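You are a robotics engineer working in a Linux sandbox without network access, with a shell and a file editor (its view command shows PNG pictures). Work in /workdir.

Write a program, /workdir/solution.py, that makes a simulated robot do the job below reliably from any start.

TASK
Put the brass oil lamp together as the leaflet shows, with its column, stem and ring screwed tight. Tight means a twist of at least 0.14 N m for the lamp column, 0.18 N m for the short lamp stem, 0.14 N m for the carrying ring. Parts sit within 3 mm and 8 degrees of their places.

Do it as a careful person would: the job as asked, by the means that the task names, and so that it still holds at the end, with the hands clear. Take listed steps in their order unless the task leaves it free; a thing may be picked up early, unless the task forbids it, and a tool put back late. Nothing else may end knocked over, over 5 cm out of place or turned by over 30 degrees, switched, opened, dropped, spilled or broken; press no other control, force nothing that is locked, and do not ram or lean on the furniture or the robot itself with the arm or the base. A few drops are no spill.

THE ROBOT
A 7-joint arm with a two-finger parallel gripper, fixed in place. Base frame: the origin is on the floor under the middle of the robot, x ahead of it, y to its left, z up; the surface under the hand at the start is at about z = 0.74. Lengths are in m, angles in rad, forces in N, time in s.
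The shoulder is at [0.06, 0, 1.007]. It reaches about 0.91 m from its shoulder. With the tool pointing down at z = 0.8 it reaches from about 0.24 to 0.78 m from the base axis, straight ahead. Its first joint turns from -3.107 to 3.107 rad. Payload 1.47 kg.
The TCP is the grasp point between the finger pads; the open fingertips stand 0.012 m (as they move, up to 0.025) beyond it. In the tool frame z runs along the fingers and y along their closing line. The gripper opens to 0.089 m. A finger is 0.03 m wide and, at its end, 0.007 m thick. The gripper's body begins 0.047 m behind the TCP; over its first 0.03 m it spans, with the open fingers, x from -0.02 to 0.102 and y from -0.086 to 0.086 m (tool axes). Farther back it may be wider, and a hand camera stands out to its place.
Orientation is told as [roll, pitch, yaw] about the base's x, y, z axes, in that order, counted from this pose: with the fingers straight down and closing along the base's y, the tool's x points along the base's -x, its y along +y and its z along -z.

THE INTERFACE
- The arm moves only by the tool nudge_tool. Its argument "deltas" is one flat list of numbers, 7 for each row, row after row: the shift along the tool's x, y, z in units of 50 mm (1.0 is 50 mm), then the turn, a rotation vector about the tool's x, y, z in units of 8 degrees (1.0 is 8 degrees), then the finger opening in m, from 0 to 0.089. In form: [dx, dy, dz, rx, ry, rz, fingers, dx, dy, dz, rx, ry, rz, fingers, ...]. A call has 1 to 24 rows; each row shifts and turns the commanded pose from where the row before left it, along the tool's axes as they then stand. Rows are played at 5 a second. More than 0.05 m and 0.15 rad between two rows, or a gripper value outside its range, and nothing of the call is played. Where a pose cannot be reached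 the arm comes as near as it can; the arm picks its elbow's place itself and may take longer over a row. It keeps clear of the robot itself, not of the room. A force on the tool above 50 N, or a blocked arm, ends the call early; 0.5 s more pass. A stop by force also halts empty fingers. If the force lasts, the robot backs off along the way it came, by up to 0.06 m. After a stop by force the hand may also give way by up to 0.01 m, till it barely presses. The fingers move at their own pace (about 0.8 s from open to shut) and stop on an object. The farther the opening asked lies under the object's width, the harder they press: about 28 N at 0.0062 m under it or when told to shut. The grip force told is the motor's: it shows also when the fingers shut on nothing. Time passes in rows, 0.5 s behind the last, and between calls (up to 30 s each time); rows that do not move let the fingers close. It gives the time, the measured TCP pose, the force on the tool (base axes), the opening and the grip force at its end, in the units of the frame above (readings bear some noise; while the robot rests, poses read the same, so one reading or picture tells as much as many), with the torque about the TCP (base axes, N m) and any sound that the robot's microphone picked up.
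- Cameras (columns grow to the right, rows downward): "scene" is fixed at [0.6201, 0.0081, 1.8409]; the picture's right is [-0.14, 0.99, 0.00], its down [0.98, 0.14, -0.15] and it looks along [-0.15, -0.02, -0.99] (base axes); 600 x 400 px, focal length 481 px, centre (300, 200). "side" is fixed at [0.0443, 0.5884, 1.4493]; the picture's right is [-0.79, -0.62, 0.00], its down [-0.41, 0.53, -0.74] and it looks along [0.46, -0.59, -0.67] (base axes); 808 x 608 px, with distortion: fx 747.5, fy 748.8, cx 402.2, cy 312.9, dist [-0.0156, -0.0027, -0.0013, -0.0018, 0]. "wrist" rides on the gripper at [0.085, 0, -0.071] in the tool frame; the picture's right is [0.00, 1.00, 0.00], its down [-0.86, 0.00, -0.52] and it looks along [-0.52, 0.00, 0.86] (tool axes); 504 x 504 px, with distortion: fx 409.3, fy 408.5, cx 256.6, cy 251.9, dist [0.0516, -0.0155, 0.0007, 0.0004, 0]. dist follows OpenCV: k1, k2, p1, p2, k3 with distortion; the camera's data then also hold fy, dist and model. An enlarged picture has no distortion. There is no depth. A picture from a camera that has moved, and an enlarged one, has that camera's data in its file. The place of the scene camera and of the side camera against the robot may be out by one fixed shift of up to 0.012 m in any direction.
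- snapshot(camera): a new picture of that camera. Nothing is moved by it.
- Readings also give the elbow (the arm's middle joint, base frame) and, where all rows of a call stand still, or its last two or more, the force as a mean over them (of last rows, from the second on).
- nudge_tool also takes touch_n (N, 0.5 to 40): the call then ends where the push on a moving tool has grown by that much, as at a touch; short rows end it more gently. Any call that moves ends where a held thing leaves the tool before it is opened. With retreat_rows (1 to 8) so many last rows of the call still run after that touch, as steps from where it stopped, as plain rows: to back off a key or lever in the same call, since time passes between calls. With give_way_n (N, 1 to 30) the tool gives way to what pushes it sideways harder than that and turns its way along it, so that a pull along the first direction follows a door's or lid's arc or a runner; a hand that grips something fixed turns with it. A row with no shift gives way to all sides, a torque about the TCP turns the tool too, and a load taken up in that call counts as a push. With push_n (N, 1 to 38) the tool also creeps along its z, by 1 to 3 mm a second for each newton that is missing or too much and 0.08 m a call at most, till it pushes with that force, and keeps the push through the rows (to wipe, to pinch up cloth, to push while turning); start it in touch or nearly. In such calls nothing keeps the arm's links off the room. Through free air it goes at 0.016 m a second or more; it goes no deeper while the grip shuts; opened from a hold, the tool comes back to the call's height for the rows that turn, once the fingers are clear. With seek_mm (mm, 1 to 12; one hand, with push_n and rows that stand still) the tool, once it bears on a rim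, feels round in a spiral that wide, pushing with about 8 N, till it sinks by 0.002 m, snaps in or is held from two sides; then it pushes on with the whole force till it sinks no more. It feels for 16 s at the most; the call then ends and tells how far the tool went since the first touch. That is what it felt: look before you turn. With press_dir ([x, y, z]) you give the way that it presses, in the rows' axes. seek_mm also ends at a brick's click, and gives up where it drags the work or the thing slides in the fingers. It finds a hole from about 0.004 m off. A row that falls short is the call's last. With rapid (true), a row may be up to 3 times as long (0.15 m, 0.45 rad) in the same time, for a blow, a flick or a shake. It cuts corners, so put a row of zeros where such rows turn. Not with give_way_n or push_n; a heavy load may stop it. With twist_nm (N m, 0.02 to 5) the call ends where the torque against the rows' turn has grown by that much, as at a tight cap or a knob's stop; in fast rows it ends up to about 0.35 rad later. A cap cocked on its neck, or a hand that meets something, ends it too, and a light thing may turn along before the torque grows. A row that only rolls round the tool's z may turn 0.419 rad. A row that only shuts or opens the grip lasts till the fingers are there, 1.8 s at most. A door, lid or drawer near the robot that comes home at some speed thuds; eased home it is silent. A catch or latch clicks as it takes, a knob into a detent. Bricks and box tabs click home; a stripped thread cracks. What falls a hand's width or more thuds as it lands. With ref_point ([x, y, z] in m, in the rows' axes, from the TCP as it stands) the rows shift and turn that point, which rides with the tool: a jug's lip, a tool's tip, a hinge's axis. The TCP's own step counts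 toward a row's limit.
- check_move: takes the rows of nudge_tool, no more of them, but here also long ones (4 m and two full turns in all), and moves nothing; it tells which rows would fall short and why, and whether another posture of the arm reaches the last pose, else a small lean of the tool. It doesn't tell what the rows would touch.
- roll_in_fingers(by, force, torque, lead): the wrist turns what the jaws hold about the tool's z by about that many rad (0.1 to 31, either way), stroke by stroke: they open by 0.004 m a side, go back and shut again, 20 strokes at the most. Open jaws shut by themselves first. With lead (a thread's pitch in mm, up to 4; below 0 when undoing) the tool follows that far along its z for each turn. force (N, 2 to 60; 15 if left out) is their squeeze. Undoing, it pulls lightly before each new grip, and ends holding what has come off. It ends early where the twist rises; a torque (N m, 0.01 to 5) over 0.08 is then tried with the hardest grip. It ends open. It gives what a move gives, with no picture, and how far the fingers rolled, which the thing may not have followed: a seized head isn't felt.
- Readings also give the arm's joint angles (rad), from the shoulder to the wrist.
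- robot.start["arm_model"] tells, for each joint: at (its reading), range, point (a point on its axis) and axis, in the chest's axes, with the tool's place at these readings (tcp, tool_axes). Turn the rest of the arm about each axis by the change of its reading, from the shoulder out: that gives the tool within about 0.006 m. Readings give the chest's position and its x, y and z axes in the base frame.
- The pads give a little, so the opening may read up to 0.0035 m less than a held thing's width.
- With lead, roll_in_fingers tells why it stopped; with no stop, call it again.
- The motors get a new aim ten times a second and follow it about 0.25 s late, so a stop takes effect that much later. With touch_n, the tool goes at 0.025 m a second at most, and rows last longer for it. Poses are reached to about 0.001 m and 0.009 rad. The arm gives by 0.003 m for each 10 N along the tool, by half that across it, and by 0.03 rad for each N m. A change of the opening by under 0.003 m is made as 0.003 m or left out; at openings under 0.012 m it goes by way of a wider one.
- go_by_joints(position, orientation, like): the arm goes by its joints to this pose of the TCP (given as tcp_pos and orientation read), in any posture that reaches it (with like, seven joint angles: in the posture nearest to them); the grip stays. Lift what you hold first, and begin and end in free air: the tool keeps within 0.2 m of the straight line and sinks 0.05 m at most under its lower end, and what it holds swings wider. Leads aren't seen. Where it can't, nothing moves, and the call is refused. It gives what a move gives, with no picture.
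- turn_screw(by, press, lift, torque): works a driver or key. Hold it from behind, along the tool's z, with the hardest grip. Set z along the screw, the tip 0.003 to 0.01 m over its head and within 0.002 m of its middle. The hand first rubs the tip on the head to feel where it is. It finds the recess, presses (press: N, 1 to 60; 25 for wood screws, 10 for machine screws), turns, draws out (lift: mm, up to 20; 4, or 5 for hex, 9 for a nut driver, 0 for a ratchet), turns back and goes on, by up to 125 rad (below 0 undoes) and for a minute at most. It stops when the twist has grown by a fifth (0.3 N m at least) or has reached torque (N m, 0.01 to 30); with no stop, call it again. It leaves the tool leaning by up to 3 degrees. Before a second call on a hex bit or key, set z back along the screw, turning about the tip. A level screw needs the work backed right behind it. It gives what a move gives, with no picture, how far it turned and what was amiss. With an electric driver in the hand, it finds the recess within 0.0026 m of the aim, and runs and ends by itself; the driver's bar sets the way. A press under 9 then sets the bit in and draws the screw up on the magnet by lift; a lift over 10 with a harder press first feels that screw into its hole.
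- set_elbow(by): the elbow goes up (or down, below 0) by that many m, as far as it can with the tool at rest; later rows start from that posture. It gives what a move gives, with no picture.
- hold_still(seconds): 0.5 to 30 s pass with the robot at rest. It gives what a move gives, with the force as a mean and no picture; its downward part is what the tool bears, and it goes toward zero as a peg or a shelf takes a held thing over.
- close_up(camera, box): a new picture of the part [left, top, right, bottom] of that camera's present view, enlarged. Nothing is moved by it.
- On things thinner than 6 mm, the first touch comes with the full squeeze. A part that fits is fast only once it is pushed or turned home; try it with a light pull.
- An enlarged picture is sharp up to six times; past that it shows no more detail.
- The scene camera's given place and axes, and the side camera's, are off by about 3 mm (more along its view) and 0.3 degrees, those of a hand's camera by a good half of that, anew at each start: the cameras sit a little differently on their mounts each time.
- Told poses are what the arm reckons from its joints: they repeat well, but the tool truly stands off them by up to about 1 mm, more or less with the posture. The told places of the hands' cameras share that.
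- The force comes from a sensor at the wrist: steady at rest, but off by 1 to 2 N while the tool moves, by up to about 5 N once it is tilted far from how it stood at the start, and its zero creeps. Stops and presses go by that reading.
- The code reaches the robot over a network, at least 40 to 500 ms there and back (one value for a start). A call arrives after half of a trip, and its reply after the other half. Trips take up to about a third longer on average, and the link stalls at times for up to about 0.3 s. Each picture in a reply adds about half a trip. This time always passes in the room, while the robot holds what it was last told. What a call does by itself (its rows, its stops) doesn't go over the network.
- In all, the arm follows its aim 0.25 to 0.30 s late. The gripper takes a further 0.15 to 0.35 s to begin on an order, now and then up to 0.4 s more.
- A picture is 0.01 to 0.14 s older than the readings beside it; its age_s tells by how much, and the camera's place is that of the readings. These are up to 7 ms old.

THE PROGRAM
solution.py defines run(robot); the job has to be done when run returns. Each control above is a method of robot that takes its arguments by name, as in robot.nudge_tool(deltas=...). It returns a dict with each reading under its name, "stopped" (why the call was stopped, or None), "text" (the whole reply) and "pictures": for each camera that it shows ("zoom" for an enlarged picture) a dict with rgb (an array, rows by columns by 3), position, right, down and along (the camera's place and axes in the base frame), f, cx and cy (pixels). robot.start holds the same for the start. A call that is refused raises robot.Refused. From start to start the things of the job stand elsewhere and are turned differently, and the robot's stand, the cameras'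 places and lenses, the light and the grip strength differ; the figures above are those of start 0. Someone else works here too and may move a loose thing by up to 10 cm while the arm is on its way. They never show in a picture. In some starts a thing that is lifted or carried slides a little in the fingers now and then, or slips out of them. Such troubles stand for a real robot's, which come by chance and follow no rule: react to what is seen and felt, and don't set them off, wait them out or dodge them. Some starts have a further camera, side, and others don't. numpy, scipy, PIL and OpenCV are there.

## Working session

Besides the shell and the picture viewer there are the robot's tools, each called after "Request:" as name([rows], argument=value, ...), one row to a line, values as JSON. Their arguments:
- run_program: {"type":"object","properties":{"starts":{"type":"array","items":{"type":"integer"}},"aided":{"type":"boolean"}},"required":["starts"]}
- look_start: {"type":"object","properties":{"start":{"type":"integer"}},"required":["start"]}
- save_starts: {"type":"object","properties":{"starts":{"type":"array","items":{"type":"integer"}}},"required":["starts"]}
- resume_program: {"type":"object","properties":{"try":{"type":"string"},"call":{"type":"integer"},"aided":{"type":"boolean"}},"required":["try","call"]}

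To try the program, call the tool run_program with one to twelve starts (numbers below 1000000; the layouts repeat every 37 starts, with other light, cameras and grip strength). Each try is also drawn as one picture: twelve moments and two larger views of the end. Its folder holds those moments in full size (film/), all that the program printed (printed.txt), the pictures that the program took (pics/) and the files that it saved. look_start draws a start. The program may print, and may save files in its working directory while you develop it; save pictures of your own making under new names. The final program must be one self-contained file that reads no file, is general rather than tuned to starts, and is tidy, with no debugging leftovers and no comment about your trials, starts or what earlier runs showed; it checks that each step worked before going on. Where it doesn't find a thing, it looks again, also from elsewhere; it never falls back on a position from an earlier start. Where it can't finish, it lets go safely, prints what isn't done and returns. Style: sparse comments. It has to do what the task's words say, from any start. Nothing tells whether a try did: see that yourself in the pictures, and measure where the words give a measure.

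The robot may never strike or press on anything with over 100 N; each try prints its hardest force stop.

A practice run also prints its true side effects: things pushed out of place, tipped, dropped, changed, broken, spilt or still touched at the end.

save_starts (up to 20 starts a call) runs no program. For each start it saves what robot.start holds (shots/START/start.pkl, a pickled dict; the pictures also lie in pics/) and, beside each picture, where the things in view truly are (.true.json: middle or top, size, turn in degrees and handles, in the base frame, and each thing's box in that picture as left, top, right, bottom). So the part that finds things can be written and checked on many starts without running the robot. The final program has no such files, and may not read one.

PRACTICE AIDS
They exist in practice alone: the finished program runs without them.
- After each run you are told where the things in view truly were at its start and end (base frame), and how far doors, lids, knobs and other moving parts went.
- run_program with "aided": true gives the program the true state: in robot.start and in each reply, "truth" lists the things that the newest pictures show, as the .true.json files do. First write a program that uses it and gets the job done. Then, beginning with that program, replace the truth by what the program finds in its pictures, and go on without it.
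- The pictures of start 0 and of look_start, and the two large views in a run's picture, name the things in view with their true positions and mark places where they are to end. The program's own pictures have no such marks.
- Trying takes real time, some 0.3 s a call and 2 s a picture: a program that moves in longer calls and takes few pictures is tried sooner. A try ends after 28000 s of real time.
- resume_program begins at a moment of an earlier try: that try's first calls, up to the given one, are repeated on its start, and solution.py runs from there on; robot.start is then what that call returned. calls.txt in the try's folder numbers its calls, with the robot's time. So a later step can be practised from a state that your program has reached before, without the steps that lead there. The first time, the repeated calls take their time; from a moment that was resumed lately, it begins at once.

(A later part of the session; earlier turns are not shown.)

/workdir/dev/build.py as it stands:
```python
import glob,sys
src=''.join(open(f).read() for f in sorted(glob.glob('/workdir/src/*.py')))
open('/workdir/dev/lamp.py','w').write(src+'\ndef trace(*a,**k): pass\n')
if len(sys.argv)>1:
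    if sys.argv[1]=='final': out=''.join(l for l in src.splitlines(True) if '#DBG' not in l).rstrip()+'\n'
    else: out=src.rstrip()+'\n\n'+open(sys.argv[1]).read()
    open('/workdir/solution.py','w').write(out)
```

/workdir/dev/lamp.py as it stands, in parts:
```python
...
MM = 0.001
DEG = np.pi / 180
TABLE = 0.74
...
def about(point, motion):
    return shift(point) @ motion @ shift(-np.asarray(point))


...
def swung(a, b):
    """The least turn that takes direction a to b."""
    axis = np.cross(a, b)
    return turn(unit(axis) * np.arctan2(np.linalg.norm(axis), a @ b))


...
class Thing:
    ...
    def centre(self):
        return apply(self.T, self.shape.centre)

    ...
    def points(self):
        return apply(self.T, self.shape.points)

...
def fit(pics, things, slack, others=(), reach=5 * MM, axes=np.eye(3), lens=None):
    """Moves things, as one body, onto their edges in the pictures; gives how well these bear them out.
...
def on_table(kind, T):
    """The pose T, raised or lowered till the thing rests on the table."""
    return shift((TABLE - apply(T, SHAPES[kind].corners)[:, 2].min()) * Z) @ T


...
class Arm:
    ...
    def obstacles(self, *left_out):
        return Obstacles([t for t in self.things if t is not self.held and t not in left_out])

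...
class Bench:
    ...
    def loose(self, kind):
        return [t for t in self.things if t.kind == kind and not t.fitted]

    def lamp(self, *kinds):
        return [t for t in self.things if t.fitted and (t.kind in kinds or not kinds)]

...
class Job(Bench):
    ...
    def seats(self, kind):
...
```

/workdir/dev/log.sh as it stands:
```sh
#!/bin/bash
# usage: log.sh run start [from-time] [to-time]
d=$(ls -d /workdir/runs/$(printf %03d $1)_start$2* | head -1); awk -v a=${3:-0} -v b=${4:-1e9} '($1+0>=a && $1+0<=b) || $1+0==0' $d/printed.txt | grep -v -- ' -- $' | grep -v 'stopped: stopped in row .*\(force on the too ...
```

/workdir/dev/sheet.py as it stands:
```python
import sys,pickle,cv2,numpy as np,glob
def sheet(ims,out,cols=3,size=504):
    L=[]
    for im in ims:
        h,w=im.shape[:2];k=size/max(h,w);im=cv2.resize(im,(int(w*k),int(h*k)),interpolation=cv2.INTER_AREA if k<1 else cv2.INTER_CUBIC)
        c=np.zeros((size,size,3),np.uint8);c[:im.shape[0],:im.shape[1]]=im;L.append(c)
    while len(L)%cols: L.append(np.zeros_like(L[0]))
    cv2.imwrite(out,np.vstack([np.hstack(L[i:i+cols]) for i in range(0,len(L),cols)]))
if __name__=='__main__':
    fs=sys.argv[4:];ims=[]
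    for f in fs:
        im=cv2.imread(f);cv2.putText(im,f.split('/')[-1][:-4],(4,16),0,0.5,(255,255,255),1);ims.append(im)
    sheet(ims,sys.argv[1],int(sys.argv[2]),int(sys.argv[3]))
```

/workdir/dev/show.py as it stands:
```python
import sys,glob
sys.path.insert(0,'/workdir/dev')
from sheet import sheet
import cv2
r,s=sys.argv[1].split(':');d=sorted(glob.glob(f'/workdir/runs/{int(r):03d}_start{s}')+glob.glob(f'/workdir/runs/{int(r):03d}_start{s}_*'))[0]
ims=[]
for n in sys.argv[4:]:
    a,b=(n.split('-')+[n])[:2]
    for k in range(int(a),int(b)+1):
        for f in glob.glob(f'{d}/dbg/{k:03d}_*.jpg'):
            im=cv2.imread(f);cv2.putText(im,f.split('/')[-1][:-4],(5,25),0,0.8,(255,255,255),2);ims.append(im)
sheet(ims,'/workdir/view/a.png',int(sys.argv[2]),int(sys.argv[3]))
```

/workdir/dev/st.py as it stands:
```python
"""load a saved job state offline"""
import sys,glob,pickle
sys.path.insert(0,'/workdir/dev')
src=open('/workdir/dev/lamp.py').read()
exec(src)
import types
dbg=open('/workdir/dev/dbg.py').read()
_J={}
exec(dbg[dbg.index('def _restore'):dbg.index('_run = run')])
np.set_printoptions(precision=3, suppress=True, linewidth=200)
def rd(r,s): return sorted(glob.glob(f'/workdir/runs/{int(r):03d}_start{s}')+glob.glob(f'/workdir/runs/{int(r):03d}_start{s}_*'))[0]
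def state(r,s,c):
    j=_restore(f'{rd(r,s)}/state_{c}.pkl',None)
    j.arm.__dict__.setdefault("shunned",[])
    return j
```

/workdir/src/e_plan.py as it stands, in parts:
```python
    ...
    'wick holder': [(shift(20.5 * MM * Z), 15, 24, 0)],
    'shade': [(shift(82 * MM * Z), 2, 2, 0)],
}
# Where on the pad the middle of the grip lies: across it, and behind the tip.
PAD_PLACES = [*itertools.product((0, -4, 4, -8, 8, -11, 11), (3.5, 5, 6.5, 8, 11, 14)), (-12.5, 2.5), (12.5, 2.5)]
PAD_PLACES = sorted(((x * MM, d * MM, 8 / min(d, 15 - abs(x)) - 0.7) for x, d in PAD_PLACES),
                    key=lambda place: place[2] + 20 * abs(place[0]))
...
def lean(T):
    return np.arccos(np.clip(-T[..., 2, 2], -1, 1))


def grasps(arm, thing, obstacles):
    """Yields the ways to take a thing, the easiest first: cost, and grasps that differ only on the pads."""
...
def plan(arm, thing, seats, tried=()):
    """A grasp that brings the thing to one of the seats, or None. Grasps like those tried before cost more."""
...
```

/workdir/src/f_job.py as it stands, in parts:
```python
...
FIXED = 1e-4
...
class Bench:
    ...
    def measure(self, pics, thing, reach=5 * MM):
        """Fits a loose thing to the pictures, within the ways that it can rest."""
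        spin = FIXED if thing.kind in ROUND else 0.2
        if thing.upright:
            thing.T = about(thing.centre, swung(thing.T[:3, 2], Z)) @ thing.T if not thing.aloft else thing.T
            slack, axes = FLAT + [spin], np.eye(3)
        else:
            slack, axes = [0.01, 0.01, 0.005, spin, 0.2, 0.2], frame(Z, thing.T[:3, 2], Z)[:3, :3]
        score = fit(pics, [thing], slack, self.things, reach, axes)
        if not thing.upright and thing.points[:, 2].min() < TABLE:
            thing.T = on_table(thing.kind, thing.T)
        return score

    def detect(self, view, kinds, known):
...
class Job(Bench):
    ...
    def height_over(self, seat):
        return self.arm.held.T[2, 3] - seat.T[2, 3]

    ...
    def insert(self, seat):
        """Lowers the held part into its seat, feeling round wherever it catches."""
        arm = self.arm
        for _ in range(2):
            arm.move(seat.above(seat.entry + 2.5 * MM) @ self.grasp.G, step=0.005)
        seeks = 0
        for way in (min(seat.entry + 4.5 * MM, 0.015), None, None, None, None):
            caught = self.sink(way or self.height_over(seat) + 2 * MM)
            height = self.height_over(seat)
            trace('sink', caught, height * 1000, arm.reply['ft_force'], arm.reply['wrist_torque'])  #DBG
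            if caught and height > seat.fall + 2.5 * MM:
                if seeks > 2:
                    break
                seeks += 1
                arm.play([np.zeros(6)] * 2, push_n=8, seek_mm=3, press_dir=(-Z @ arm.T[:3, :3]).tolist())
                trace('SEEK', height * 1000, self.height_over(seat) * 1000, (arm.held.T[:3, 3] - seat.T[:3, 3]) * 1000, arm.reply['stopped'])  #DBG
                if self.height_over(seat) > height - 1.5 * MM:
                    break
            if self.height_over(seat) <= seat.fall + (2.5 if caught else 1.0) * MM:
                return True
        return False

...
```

View /workdir/view/a.png

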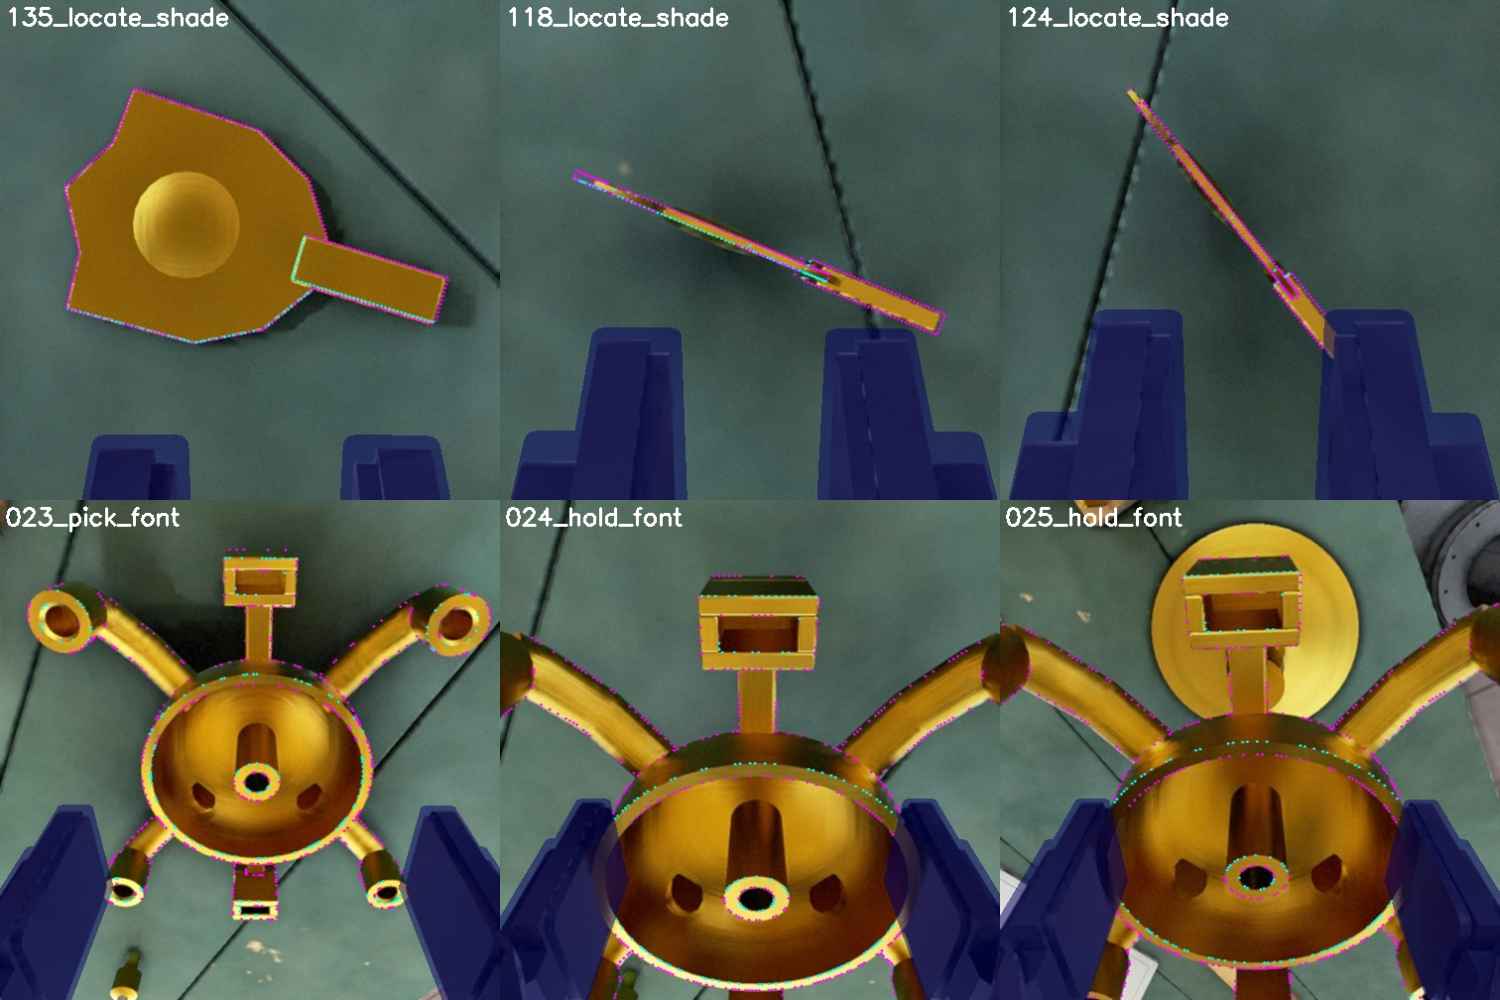

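```bash
cd /workdir && grep -h " sink " runs/02[4-7]*/printed.txt | awk '{print $4, int($5+100.5)-100}' | sort -k1,1 -k2,2n | uniq -c | head -50; ls runs/027_start7/state_* | tr '\n' ' ' | sed 's/runs.027_start7.state_//g'; echo; ls runs/027_start4/state_* | tr '\n' ' ' | sed 's/runs.027_start4.state_//g'; cat dev/hook.py 2>/dev/null
sed -i "s|    'shade': \[(shift(82 \* MM \* Z), 2, 2, 0)\],|    'shade': [(shift(78 * MM * Z) @ turn(90 * DEG * Z), 56, 2, 0)],|" src/e_plan.py && python3 dev/build.py dev/dbg.py
cd dev && cat > t1.py <<'E'
from st import *
import time
for r,s,c in ((27,7,499),(27,4,437)):
    j=state(r,s,c)
    for sh in j.loose('shade'):
        t=time.time(); g=plan(j.arm,sh,j.seats('shade'))
        T=sh.T@g.G; print(s,time.time()-t,g.pad,g.opening,lean(T)/DEG,T[:3,0],g.q, g.seat.q, (g.seat.T@g.G)[:3,0], g.seat.T[:3,3]-j.lamp('foot')[0].T[:3,3])
E
python3 t1.py
```

```text
      1 0.005097 -1
      1 0.00562 0
      1 0.005628 0
      1 0.006192 -1
      1 0.006523 -1
      1 0.01225 0
      2 0.01225 1
      3 0.01275 0
      3 0.01275 1
      2 0.015 -1
      8 0.015 0
      1 0.015 1
      1 0.015 3
      3 0.015 4
      1 0.015 5
      1 0.015 9
      1 0.015 15
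      2 0.015 18
      5 0.015 20
      1 0.015 21
      1 0.015 31
      1 0.015 52
      2 0.015 53
      1 0.02033 0
      1 0.02039 -1
      1 0.0215 0
      3 0.0215 20
      3 0.02154 20
      2 0.02183 20
      1 0.02193 20
      2 0.02197 20
      3 0.02199 20
      1 0.02207 20
      3 0.02261 21
      1 0.05352 0
      1 0.05464 0
      1 0.05517 -1
      1 False -2
      1 False -1
     16 False 0
      2 False 1
      3 False 3
      3 False 4
      1 False 19
      3 False 20
      2 False 52
      1 False 53
      2 False 54
      1 True -1
     12 True 0
0.pkl 105.pkl 106.pkl 124.pkl 137.pkl 140.pkl 152.pkl 155.pkl 166.pkl 167.pkl 190.pkl 205.pkl 208.pkl 221.pkl 235.pkl 273.pkl 276.pkl 314.pkl 328.pkl 34.pkl 380.pkl 383.pkl 398.pkl 411.pkl 416.pkl 427.pkl 440.pkl 445.pkl 45.pkl 456.pkl 469.pkl 474.pkl 485.pkl 496.pkl 499.pkl 511.pkl 525.pkl 528.pkl 539.pkl 543.pkl 559.pkl 570.pkl 577.pkl 58.pkl 581.pkl 594.pkl 601.pkl 612.pkl 623.pkl 626.pkl 633.pkl 646.pkl 651.pkl 664.pkl 673.pkl 680.pkl 686.pkl 693.pkl 697.pkl 701.pkl 704.pkl 707.pkl 710.pkl 713.pkl 716.pkl 719.pkl 722.pkl 725.pkl 728.pkl 731.pkl 734.pkl 737.pkl 740.pkl 743.pkl 746.pkl 749.pkl 752.pkl 755.pkl 758.pkl 761.pkl 764.pkl 767.pkl 770.pkl 773.pkl 776.pkl 779.pkl 782.pkl 785.pkl 788.pkl 791.pkl 794.pkl 797.pkl 800.pkl 803.pkl 806.pkl 809.pkl 812.pkl 815.pkl 818.pkl 91.pkl 94.pkl 
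0.pkl 103.pkl 1042.pkl 1094.pkl 114.pkl 128.pkl 131.pkl 142.pkl 157.pkl 160.pkl 171.pkl 183.pkl 220.pkl 224.pkl 236.pkl 243.pkl 254.pkl 268.pkl 318.pkl 321.pkl 333.pkl 346.pkl 349.pkl 35.pkl 362.pkl 375.pkl 378.pkl 38.pkl 389.pkl 402.pkl 409.pkl 421.pkl 434.pkl 437.pkl 449.pkl 453.pkl 466.pkl 473.pkl 484.pkl 49.pkl 497.pkl 508.pkl 520.pkl 523.pkl 574.pkl 61.pkl 626.pkl 678.pkl 730.pkl 782.pkl 834.pkl 886.pkl 938.pkl 99.pkl 990.pkl 7 0.04780292510986328 (0.0, 0.014) 0.07100000000000001 0.021808913791125505 [ 0.712  0.702 -0.   ] [-0.07   0.654 -0.     1.478 -0.     1.009 -0.848] [ 0.359  0.033  0.     2.043  0.     1.066 -1.267] [-0.055  0.998  0.   ] [-0.004  0.066  0.112]
7 0.06970643997192383 (-0.004, 0.008) 0.07100000000000001 0.04621863061547482 [0.719 0.695 0.001] [ 0.035  0.444  0.     1.819  0.001  0.878 -0.734] [ 0.359  0.027  0.     2.031  0.     1.083 -1.267] [-0.055  0.998  0.   ] [-0.004  0.066  0.112]
4 0.03638744354248047 (0.0, 0.014) 0.07100000000000001 0.007726744003884976 [ 0.632  0.775 -0.   ] [ 0.002  0.607  0.     1.556 -0.     0.978 -0.884] [ 0.539  0.518  0.     1.377  0.     1.247 -1.438] [-0.394  0.919  0.   ] [-0.026  0.061  0.112]
4 0.03667926788330078 (0.0, 0.014) 0.07100000000000001 0.0 [0.629 0.777 0.   ] [ 0.104  0.397  0.     1.889  0.     0.855 -0.786] [ 0.539  0.518  0.     1.377  0.     1.247 -1.438] [-0.394  0.919  0.   ] [-0.026  0.061  0.112]
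```

```bash
cd /workdir && echo /workdir/runs/027_start7/state_499.pkl > dev/resume.txt
```

```text
(no output)
```

Request:
resume_program(try="027_start7", call=499)

```text
start 7: the program ran to its end; ended at 932 s after 65 calls; force stops 0; side effects: none; picture: runs/028_start7/film.png
truly, at the start (base frame, m): lamp foot middle [0.508, 0.101, 0.762], turned 56.0 degrees; four-beaked oil font middle [0.292, 0.401, 0.758], turned -13.0 degrees; wick holder middle [0.442, 0.249, 0.758], turned 72.0 degrees; wick holder middle [0.41, 0.321, 0.758], turned -169.0 degrees; wick holder middle [0.128, 0.578, 0.758], turned -73.0 degrees; wick holder middle [0.243, 0.617, 0.758], turned -52.0 degrees; font lid middle [0.442, 0.654, 0.75], turned -110.0 degrees; lamp shade middle [0.622, 0.021, 0.793], turned -45.0 degrees; lamp shade middle [0.685, -0.044, 0.793], turned -45.0 degrees; lamp column middle [0.553, 0.26, 0.756], turned -119.0 degrees; short lamp stem middle [0.553, -0.022, 0.753], turned -64.0 degrees; carrying ring middle [0.868, 0.094, 0.748], turned -15.0 degrees; wick block middle [0.396, 0.509, 0.749], turned -45.0 degrees
truly, at the end (base frame, m): lamp foot middle [0.508, 0.101, 0.762], turned 57.0 degrees; four-beaked oil font middle [0.509, 0.101, 0.85], turned -87.0 degrees; wick holder middle [0.561, 0.16, 0.875], turned 52.0 degrees; wick holder middle [0.457, 0.044, 0.875], turned 145.0 degrees; wick holder middle [0.567, 0.049, 0.875], turned -140.0 degrees; wick holder middle [0.451, 0.154, 0.875], turned -110.0 degrees; font lid middle [0.509, 0.101, 0.876], turned -73.0 degrees; lamp shade middle [0.506, 0.168, 0.9], turned 3.0 degrees; lamp shade middle [0.513, 0.035, 0.9], turned -177.0 degrees; lamp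 column middle [0.508, 0.101, 0.835], turned 70.0 degrees; short lamp stem middle [0.508, 0.101, 0.917], turned 68.0 degrees; carrying ring middle [0.508, 0.101, 0.969], turned -62.0 degrees; shade block middle [0.653, -0.011, 0.751], turned -45.0 degrees
ommanded pos [-0.3 -0.4  0.2] [ 0.03 -0.02 -0.02] 
 872.2 c523 sink True 0.2603 [-0.3 -0.4  0.2] [ 0.03 -0.02 -0.02] 
 875.8 c525 -- 
 877.4 c528 track 0.8555 [ 0.449  0.062 -0.   ] 
 877.4 c528 font turned 0.8676 -0.05198 0 
 877.4 c528 sits shade 0.9403 [0.401 0.035 0.42 ] [ 0.02   0.15  -0.354] #101
 877.4 c528 -- 
 881.1 c531 locate shade 0.9528 [ 0.685 -0.044  0.792] 0.1006 #102
 881.1 c531 plan shade 0.351 0 
 884.8 c534 pick shade 0.9498 [-0.004  0.378  0.471] lean 0.2425 [0.    0.014] 0.056 [-0.065  0.611 -0.012  1.44   0.012  1.091 -0.859] #103
 891.4 c537 shut 0.0556 27.6 [-0.1 -0.1  0.1] [-0.416  0.527  0.226] 
 893.5 c539 hold shade 0.987 0.987 [-0.162  0.46  -0.544] [-0.455 -0.238 -0.03 ] 0.0556 #104
 893.5 c539 -- 
 898.8 c543 hold shade 0.3709 0.9654 [-1.175 -0.277 -5.112] [ 0.433 -0.454 -0.23 ] 0.0553 #105
 898.8 c543 SETBACK the shade has shifted in the fingers 
 898.8 c543 -- 
 900.8 c546 hold shade 0.9701 0.9701 [-0.065 -0.006  0.101] [0.07  0.296 0.056] 0.0553 #106
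 903.3 c549 hold shade 0.9537 0.9537 [0.031 0.078 0.028] [0.068 0.147 0.033] 0.0553 #107
 903.3 c549 target 0.9115 [ 0.268  0.212 -1.157] [-0.121 -0.016 -0.029] [ 0.11  -0.044 -0.028  2.11  -0.012  1.075  1.597] #108
 910.7 c552 sink False 2.848 [-0.1 -0.2 -0.8] [ 0.03 -0.01 -0.01] 
 912.8 c553 stopped: stopped in row 5: the force on the tool changed by as much as was asked; the commanded pos [-0.5 -0.1  0.5] [ 0.03 -0.06 -0.01] 
 912.8 c553 sink True -0.05237 [-0.5 -0.1  0.5] [ 0.03 -0.06 -0.01] 
 916.4 c555 -- 
 917.9 c558 track 0.8582 [ 0.199  0.481 -0.   ] 
 917.9 c558 font turned 0.8454 0.08934 0 
 917.9 c558 sits shade 0.9625 [0.538 0.295 0.415] [0.301 0.107 0.691] #109
 917.9 c558 -- 
 924.5 c561 track 0.8289 [ 0.669 -0.028 -0.   ] 
 924.5 c561 font turned 0.8383 0.1519 0 
 924.5 c561 sits shade 0.8414 [ 0.209 -0.443  1.657] [-0.313 -0.144 -0.369] #110
 924.5 c561 sits shade 0.891 [-0.153  0.109  0.925] [-0.337  0.312 -0.41 ] #111
 924.5 c561 sits wick holder 0.9048 [0.049 0.196 0.571] [-0.072 -0.016 -0.   ] #112
 924.5 c561 sits wick holder 0.9555 [-0.199 -0.359  1.056] [ 0.043 -0.104  0.   ] #113
 924.5 c561 sits wick holder 0.9122 [ 0.099 -0.026  0.171] [-0.255 -0.037 -0.   ] #114
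 924.5 c561 sits wick holder 0.8455 [-0.07 -0.03  0.24] [-0.034  0.007 -0.   ] #115
 924.5 c561 sits ring 0.7873 [ 0.082  0.133 -0.081] [-0.099  0.038  0.963] #116
 931.4 c564 track 0.8282 [ 0.034  0.549 -0.   ] 
 931.4 c564 font turned 0.8344 -0.09481 0 
 931.4 c564 NOTE inspect [] 
None
```

```bash
cd /workdir && dev/log.sh 28 7 835 880 | grep -v "^[a-z]"; python3 dev/show.py 28:7 4 380 96-100 104-108 110
```

```text
 842.5 c503 locate shade 0.9853 [0.621 0.02 0.792] 0.07913 #95
 842.5 c503 plan shade 0.9811 0 
 846.7 c506 pick shade 0.9682 [-0.021 -0.038 -0.202] lean 0.04134 [-0.008 0.007] 0.056 [0.045 0.4 0.002 1.749 0. 0.995 -0.733] #96
 853.4 c509 shut 0.0556 27.7 [-0.3 -0.1 -0.1] [-0.2 0.033 0.176] 
 855.4 c511 hold shade 0.9694 0.9694 [0.074 -0.338 -0.78] [-0.089 -0.094 0.003] 0.0556 #97
 860.2 c516 hold shade 0.9746 0.9746 [0.109 -0.083 0.117] [0.067 0.463 -0.051] 0.0556 #98
 862.8 c519 hold shade 0.9646 0.9646 [0.074 0.002 -0.272] [-0.009 -0.469 -0.057] 0.0556 #99
 862.8 c519 target 0.9216 [0.469 0.41 -0.918] [0.163 -0.017 -0.051] [0.353 0.026 0.024 1.995 -0.007 1.122 -1.248] #100
 870.1 c522 sink False 3.36 [-0.3 -0.3 -0.7] [0.04 -0.05 -0.01] 
 872.2 c523 sink True 0.2603 [-0.3 -0.4 0.2] [0.03 -0.02 -0.02] 
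 877.4 c528 track 0.8555 [0.449 0.062 -0.] 
 877.4 c528 font turned 0.8676 -0.05198 0 
 877.4 c528 sits shade 0.9403 [0.401 0.035 0.42] [0.02 0.15 -0.354] #101
None
```

View /workdir/view/a.png

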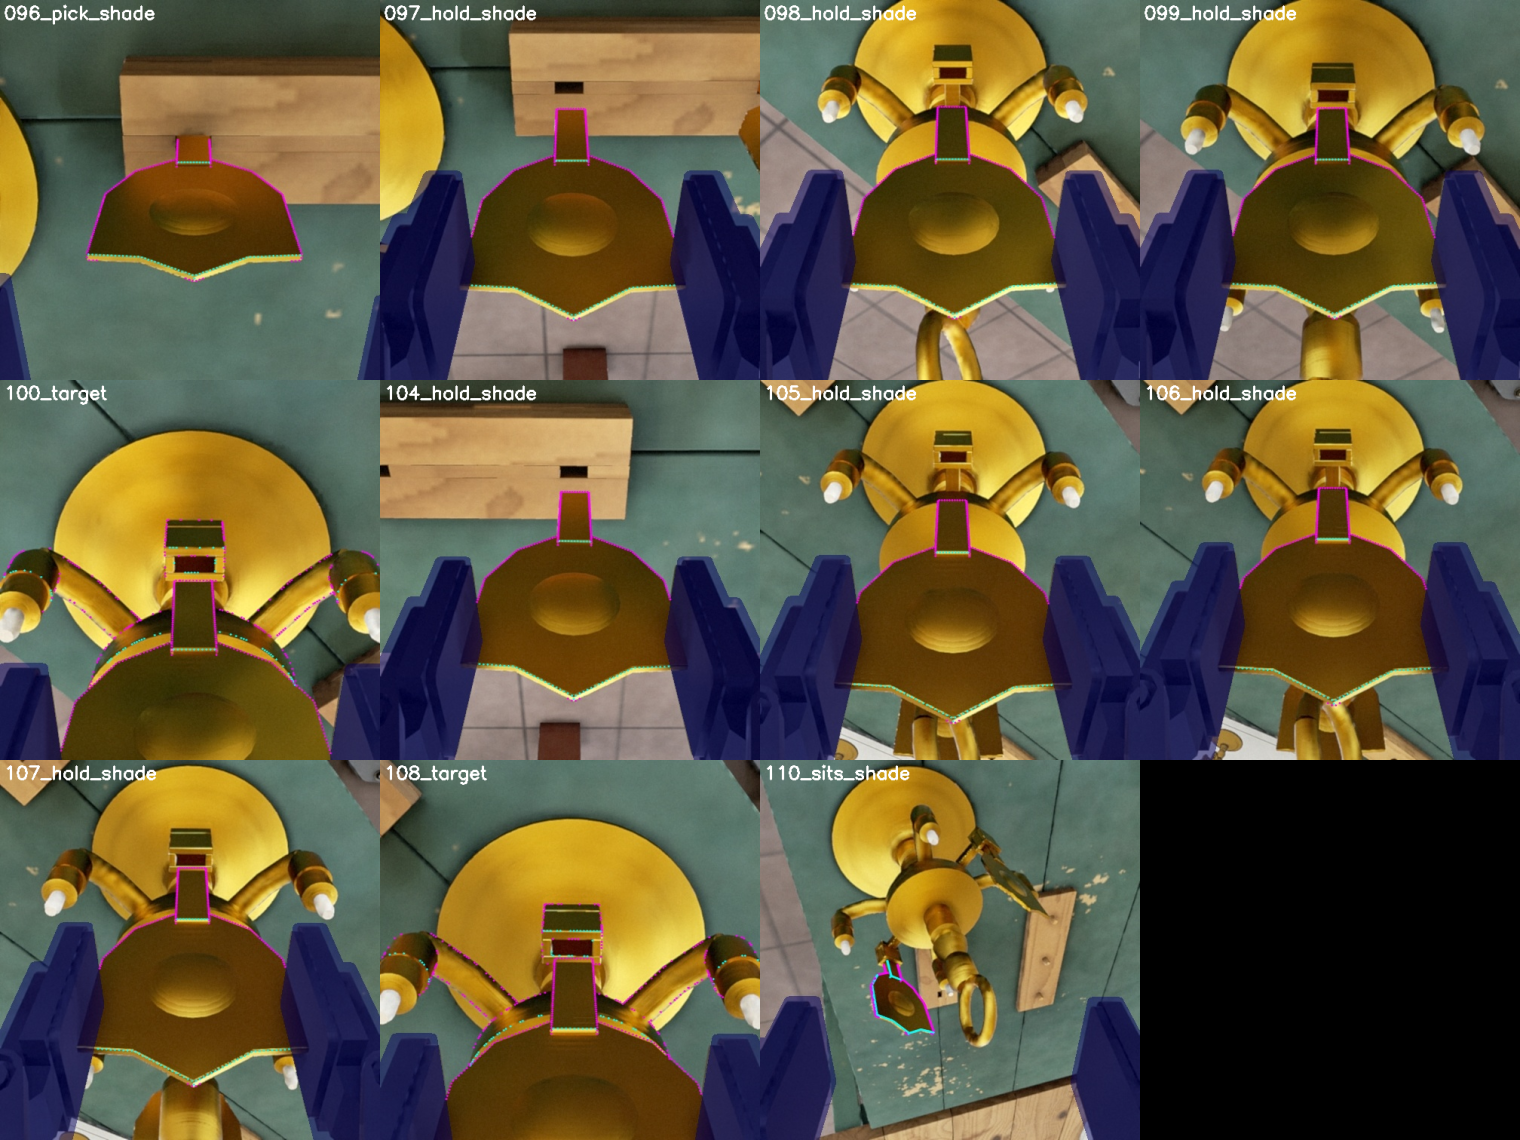

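```bash
cd /workdir && python3 - <<'E'
import re
p='src/e_plan.py';s=open(p).read()
s=s.replace("(3.5, 5, 6.5, 8, 11, 14)), (-12.5, 2.5), (12.5, 2.5)]","(3.5, 5, 6.5, 8, 11, 14)),\n              (-12.5, 2.5), (12.5, 2.5), (0, 1.5)]")
open(p,'w').write(s)
p='src/f_job.py';s=open(p).read()
s=s.replace("self.height_over(seat) + 2 * MM)\n            height","self.height_over(seat) + 3.5 * MM)\n            height")
s=s.replace("""(2.5 if caught else 1.0) * MM:
                return True""","""(2.5 if caught else 1.0) * MM:
                return self.height_over(seat) > -2.7 * MM""")
open(p,'w').write(s)
E
python3 dev/build.py dev/dbg.py; grep -h -A3 "DROP" runs/024*/printed.txt | head; grep -h -B6 "DROP" runs/024*/printed.txt | cut -c1-200
cd dev && cat > t1.py <<'E'
from st import *
import time
for r,s,c in ((27,7,697),(27,7,701),(27,7,779)):
    j=state(r,s,c)
    for sh in j.loose('shade'):
        print(sh.T, sh.points[:,2].min())
        t=time.time(); g=plan(j.arm,sh,j.seats('shade'))
        if g is None: print(None, len(list(grasps(j.arm,sh,j.arm.obstacles(sh))))); continue
        T=sh.T@g.G; print(s,time.time()-t,g.pad,g.opening,lean(T)/DEG,T[:3,0],g.q, g.seat.q, (g.seat.T@g.G)[:3,0], g.seat.T[:3,3]-j.lamp('foot')[0].T[:3,3])
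E
python3 t1.py
```

```text
 477.6 c311 DROP time_s: 477.6
tcp_pos: [0.7179, -0.1709, 0.912]
orientation: [-0.112, 0.213, 1.812]
ft_force: [0.6, 0.5, -7.6]
joint angles: [-0.136, 0.625, -0.11, 1.391, -0.094, 0.935, 1.15]
elbow: [0.271, -0.0338, 1.214]
chest position: [0.0008, -0.0003, 1.007]
chest axes: [[1.0, 0.0, -0.0012], [0.0, 1.0, 0.0002], [0.0012, -0.0002, 1.0]]
heard: thud
stopped: the held thing left the tool; the commanded pose is now the measured one 
 477.6 c311 DROP time_s: 477.6
[[-0.288  0.007 -0.957  0.528]
 [-0.956  0.046  0.288  0.297]
 [ 0.046  0.999 -0.006  0.743]
 [ 0.     0.     0.     1.   ]] 0.74
None 0
[[-0.287  0.009 -0.958  0.528]
 [-0.958  0.026  0.287  0.297]
 [ 0.028  1.     0.001  0.743]
 [ 0.     0.     0.     1.   ]] 0.74
None 0
[[-0.287 -0.047 -0.957  0.528]
 [-0.958  0.034  0.286  0.297]
 [ 0.019  0.998 -0.055  0.746]
 [ 0.     0.     0.     1.   ]] 0.74
None 0
```

```bash
cd /workdir && python3 - <<'E'
p='src/f_job.py';s=open(p).read()
s=s.replace("""        if not thing.upright and thing.points[:, 2].min() < TABLE:
            thing.T = on_table(thing.kind, thing.T)
        return score
""","""        if thing.kind == 'shade' and abs(thing.T[2, 1]) > 0.99 and thing.centre[2] < TABLE + 9 * MM:
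            flatten = swung(thing.T[:3, 1], np.sign(thing.T[2, 1]) * Z)
            thing.T = on_table('shade', about(thing.centre, flatten) @ thing.T)
            score = fit(pics, [thing], [0.01, 0.01, FIXED, FIXED, FIXED, 0.2], self.things, 2 * MM)
        if not thing.upright and thing.points[:, 2].min() < TABLE:
            thing.T = on_table(thing.kind, thing.T)
        return score
""")
open(p,'w').write(s)
E
python3 dev/build.py dev/dbg.py
cd dev && cat > t1.py <<'E'
from st import *
import time
for r,s,c in ((27,7,697),):
    j=state(r,s,c)
    for sh in j.loose('shade'):
        sh.T=on_table('shade', about(sh.centre, swung(sh.T[:3,1],Z))@sh.T)
        print(sh.T, sh.points[:,2].min())
        t=time.time(); g=plan(j.arm,sh,j.seats('shade'))
        if g is None: print(None, [(c,[(p,g.pad) for p,g in f]) for c,f in grasps(j.arm,sh,j.arm.obstacles(sh))]); continue
        T=sh.T@g.G; print(s,time.time()-t,g.pad,g.opening,lean(T)/DEG,T[:3,0],g.q, g.seat.q, (g.seat.T@g.G)[:3,0], g.seat.T[:3,3]-j.lamp('foot')[0].T[:3,3])
E
python3 t1.py
```

```text
[[-0.289  0.    -0.957  0.528]
 [-0.957  0.     0.289  0.297]
 [ 0.     1.    -0.     0.743]
 [ 0.     0.     0.     1.   ]] 0.74
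7 0.10749030113220215 (0.0, 0.0015) 0.07100000000000001 8.537736462515939e-07 [-0.957  0.289 -0.   ] [ 0.682  0.446  0.     2.097  0.     0.599 -2.167] [-0.509  0.631  0.025  1.788  1.093  1.941 -2.505] [-0.  0.  1.] [ 0.007 -0.066  0.112]
```

```bash
cd /workdir && echo /workdir/runs/027_start7/state_697.pkl > dev/resume.txt
```

```text
(no output)
```

Request:
resume_program(try="027_start7", call=697)

```text
start 7: the program ran to its end; ended at 2133 s after 612 calls; force stops 0; side effects: none; picture: runs/029_start7/film.png
truly, at the start (base frame, m): lamp foot middle [0.508, 0.101, 0.762], turned 56.0 degrees; four-beaked oil font middle [0.292, 0.401, 0.758], turned -13.0 degrees; wick holder middle [0.442, 0.249, 0.758], turned 72.0 degrees; wick holder middle [0.41, 0.321, 0.758], turned -169.0 degrees; wick holder middle [0.128, 0.578, 0.758], turned -73.0 degrees; wick holder middle [0.243, 0.617, 0.758], turned -52.0 degrees; font lid middle [0.442, 0.654, 0.75], turned -110.0 degrees; lamp shade middle [0.622, 0.021, 0.793], turned -45.0 degrees; lamp shade middle [0.685, -0.044, 0.793], turned -45.0 degrees; lamp column middle [0.553, 0.26, 0.756], turned -119.0 degrees; short lamp stem middle [0.553, -0.022, 0.753], turned -64.0 degrees; carrying ring middle [0.868, 0.094, 0.748], turned -15.0 degrees; wick block middle [0.396, 0.509, 0.749], turned -45.0 degrees
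truly, at the end (base frame, m): lamp foot middle [0.509, 0.101, 0.762], turned 56.0 degrees; four-beaked oil font middle [0.509, 0.101, 0.85], turned -70.0 degrees; wick holder middle [0.542, 0.172, 0.875], turned 69.0 degrees; wick holder middle [0.475, 0.03, 0.875], turned 132.0 degrees; wick holder middle [0.58, 0.068, 0.875], turned -123.0 degrees; wick holder middle [0.439, 0.134, 0.875], turned -93.0 degrees; font lid middle [0.509, 0.1, 0.876], turned -56.0 degrees; lamp shade middle [0.487, 0.163, 0.9], turned 17.0 degrees; lamp shade middle [0.683, -0.045, 0.793], turned -47.0 degrees; lamp column middle [0.509, 0.101, 0.835], turned 86.0 degrees; short lamp stem middle [0.509, 0.101, 0.917], turned 85.0 degrees; carrying ring middle [0.509, 0.101, 0.97], turned -45.0 degrees; shade block middle [0.652, -0.012, 0.751], turned -46.0 degrees; peg board middle [0.785, 0.078, 0.751], turned -45.0 degrees
ing ['shade'] #307
1924.2 c1171 doubtful [] #308
1926.7 c1173 doubtful [] #309
1930.1 c1175 doubtful [] #310
1933.4 c1177 doubtful [] #311
1937.3 c1179 doubtful [] #312
1940.3 c1181 doubtful [] #313
1943.2 c1183 doubtful [] #314
1945.6 c1185 doubtful [] #315
1948.3 c1187 doubtful [] #316
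1950.7 c1189 doubtful [] #317
1953.4 c1191 doubtful [] #318
1956.7 c1193 doubtful [('shade', 0.59, array([ 0.741, -0.004,  0.751]))] #319
1959.7 c1195 doubtful [('shade', 0.11, array([ 0.741, -0.004,  0.751]))] #320
1959.7 c1195 SETBACK the shade cannot be made out 
1959.7 c1195 -- 
1973.1 c1207 survey; missing ['shade'] #321
1981.9 c1209 doubtful [] #322
1985.0 c1211 doubtful [] #323
1988.4 c1213 doubtful [] #324
1991.3 c1215 doubtful [] #325
1995.2 c1217 doubtful [] #326
1997.3 c1219 doubtful [] #327
1999.5 c1221 doubtful [] #328
2002.7 c1222 NOTE posture [ 0.361  0.038 -0.367  1.873  0.026  0.689 -0.021] [0.    0.035 0.    1.875 0.    0.688 0.   ] 
2002.7 c1223 doubtful [] #329
2005.6 c1225 doubtful [] #330
2008.0 c1227 doubtful [] #331
2011.5 c1229 doubtful [] #332
2014.1 c1231 doubtful [('shade', 0.55, array([ 0.74 , -0.004,  0.75 ]))] #333
2017.3 c1233 doubtful [('shade', 0.04, array([ 0.74 , -0.004,  0.75 ]))] #334
2017.3 c1233 SETBACK the shade cannot be made out 
2017.3 c1233 -- 
2030.7 c1245 survey; missing ['shade'] #335
2038.8 c1247 doubtful [] #336
2041.8 c1249 doubtful [] #337
2044.5 c1251 doubtful [] #338
2047.8 c1253 doubtful [] #339
2052.4 c1255 doubtful [] #340
2055.4 c1257 doubtful [] #341
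2057.6 c1259 doubtful [] #342
2059.8 c1261 doubtful [] #343
2062.4 c1263 doubtful [] #344
2064.8 c1265 doubtful [] #345
2068.3 c1267 doubtful [] #346
2071.6 c1269 doubtful [('shade', 0.59, array([ 0.741, -0.004,  0.751]))] #347
2074.7 c1271 doubtful [('shade', 0.1, array([ 0.741, -0.004,  0.751]))] #348
2074.7 c1271 SETBACK the shade cannot be made out 
2074.7 c1271 -- 
2088.4 c1283 survey; missing ['shade'] #349
2096.6 c1285 doubtful [] #350
2099.9 c1287 doubtful [] #351
2102.6 c1289 doubtful [] #352
2105.9 c1291 doubtful [] #353
2110.6 c1293 doubtful [] #354
2112.7 c1295 doubtful [] #355
2115.1 c1297 doubtful [] #356
2117.5 c1299 doubtful [] #357
2120.8 c1301 doubtful [] #358
2123.2 c1303 doubtful [] #359
2125.9 c1305 doubtful [] #360
2129.2 c1307 doubtful [('shade', 0.58, array([ 0.741, -0.004,  0.751]))] #361
2132.2 c1309 doubtful [('shade', 0.12, array([ 0.741, -0.004,  0.751]))] #362
2132.2 c1309 SETBACK the shade cannot be made out 
the shade cannot be made out
```

```bash
cd /workdir && head -20 runs/029_start7/printed.txt | cut -c1-200; ls runs/029_start7 | head -20; sed -n '500,545p' runs/029_start7/calls.txt | paste - <(sed -n '500,545p' runs/027_start7/calls.txt)
```

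```text
1197.3 c697 -- 
1230.6 c700 doubtful [('shade', 0.0, array([0.483, 0.311, 0.743]))] #136
1230.6 c700 SETBACK the shade cannot be made out 
1230.6 c700 -- 
1241.5 c711 survey; missing ['shade'] #137
1249.4 c713 doubtful [] #138
1251.7 c715 doubtful [] #139
1255.1 c717 doubtful [] #140
1257.8 c719 doubtful [] #141
1262.5 c721 doubtful [] #142
1264.6 c723 doubtful [] #143
1266.8 c725 doubtful [] #144
1269.0 c727 doubtful [] #145
1271.7 c729 doubtful [] #146
1273.9 c731 doubtful [] #147
1276.7 c733 doubtful [] #148
1279.2 c735 doubtful [('shade', 0.44, array([0.774, 0.006, 0.749]))] #149
1282.2 c737 doubtful [('shade', 0.22, array([0.774, 0.006, 0.749])), ('shade', 0.42, array([ 0.646, -0.052,  0.752]))] #150
1285.1 c739 doubtful [('shade', 0.05, array([ 0.646, -0.052,  0.752]))] #151
1285.1 c739 SETBACK the shade cannot be made out 
calls.txt
dbg
film
film.png
pics
printed.txt
solution.py
state_1005.pkl
state_1043.pkl
state_1081.pkl
state_1119.pkl
state_1157.pkl
state_1195.pkl
state_1233.pkl
state_1271.pkl
state_697.pkl
state_700.pkl
state_739.pkl
state_776.pkl
state_814.pkl
500 842.1 s go_by_joints	500 842.1 s go_by_joints
501 843.7 s go_by_joints	501 843.7 s go_by_joints
502 844.0 s close_up	502 844.0 s close_up
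503 844.5 s close_up	503 844.5 s close_up
504 847.6 s nudge_tool	504 847.6 s nudge_tool
505 850.4 s go_by_joints	505 850.4 s go_by_joints
506 850.7 s close_up	506 850.7 s close_up
507 851.9 s nudge_tool	507 851.9 s nudge_tool
508 854.7 s nudge_tool	508 854.7 s nudge_tool
509 856.5 s nudge_tool	509 856.5 s nudge_tool
510 858.5 s nudge_tool	510 858.5 s nudge_tool
511 858.8 s close_up	511 858.8 s close_up
512 860.7 s go_by_joints	512 860.7 s go_by_joints
513 862.9 s go_by_joints	513 862.9 s go_by_joints
514 865.0 s go_by_joints	514 865.0 s go_by_joints
515 865.3 s close_up	515 865.3 s close_up
516 865.7 s close_up	516 865.7 s close_up
517 867.5 s nudge_tool	517 867.5 s nudge_tool
518 867.8 s close_up	518 867.8 s close_up
519 868.2 s close_up	519 868.2 s close_up
520 870.0 s nudge_tool	520 870.0 s nudge_tool
521 871.2 s nudge_tool	521 871.2 s nudge_tool
522 872.7 s nudge_tool	522 874.6 s nudge_tool
523 874.3 s nudge_tool	523 876.4 s nudge_tool
524 876.0 s nudge_tool	524 878.0 s nudge_tool
525 878.0 s nudge_tool	525 880.1 s nudge_tool
526 879.3 s go_by_joints	526 881.5 s go_by_joints
527 879.6 s close_up	527 881.8 s close_up
528 880.0 s close_up	528 882.2 s close_up
529 882.5 s go_by_joints	529 884.7 s go_by_joints
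530 882.8 s close_up	530 885.0 s close_up
531 883.3 s close_up	531 885.5 s close_up
532 885.2 s nudge_tool	532 887.3 s nudge_tool
533 887.4 s go_by_joints	533 889.5 s go_by_joints
534 887.6 s close_up	534 889.8 s close_up
535 888.9 s nudge_tool	535 891.2 s nudge_tool
536 891.7 s nudge_tool	536 894.0 s nudge_tool
537 893.5 s nudge_tool	537 895.8 s nudge_tool
538 895.4 s nudge_tool	538 897.8 s nudge_tool
539 895.7 s close_up	539 898.1 s close_up
540 898.3 s go_by_joints	540 899.9 s go_by_joints
541 900.0 s go_by_joints	541 901.5 s go_by_joints
542 900.3 s close_up	542 901.8 s close_up
543 900.7 s close_up	543 902.2 s close_up
544 902.3 s go_by_joints	544 904.5 s go_by_joints
545 902.6 s close_up	545 904.8 s close_up
```

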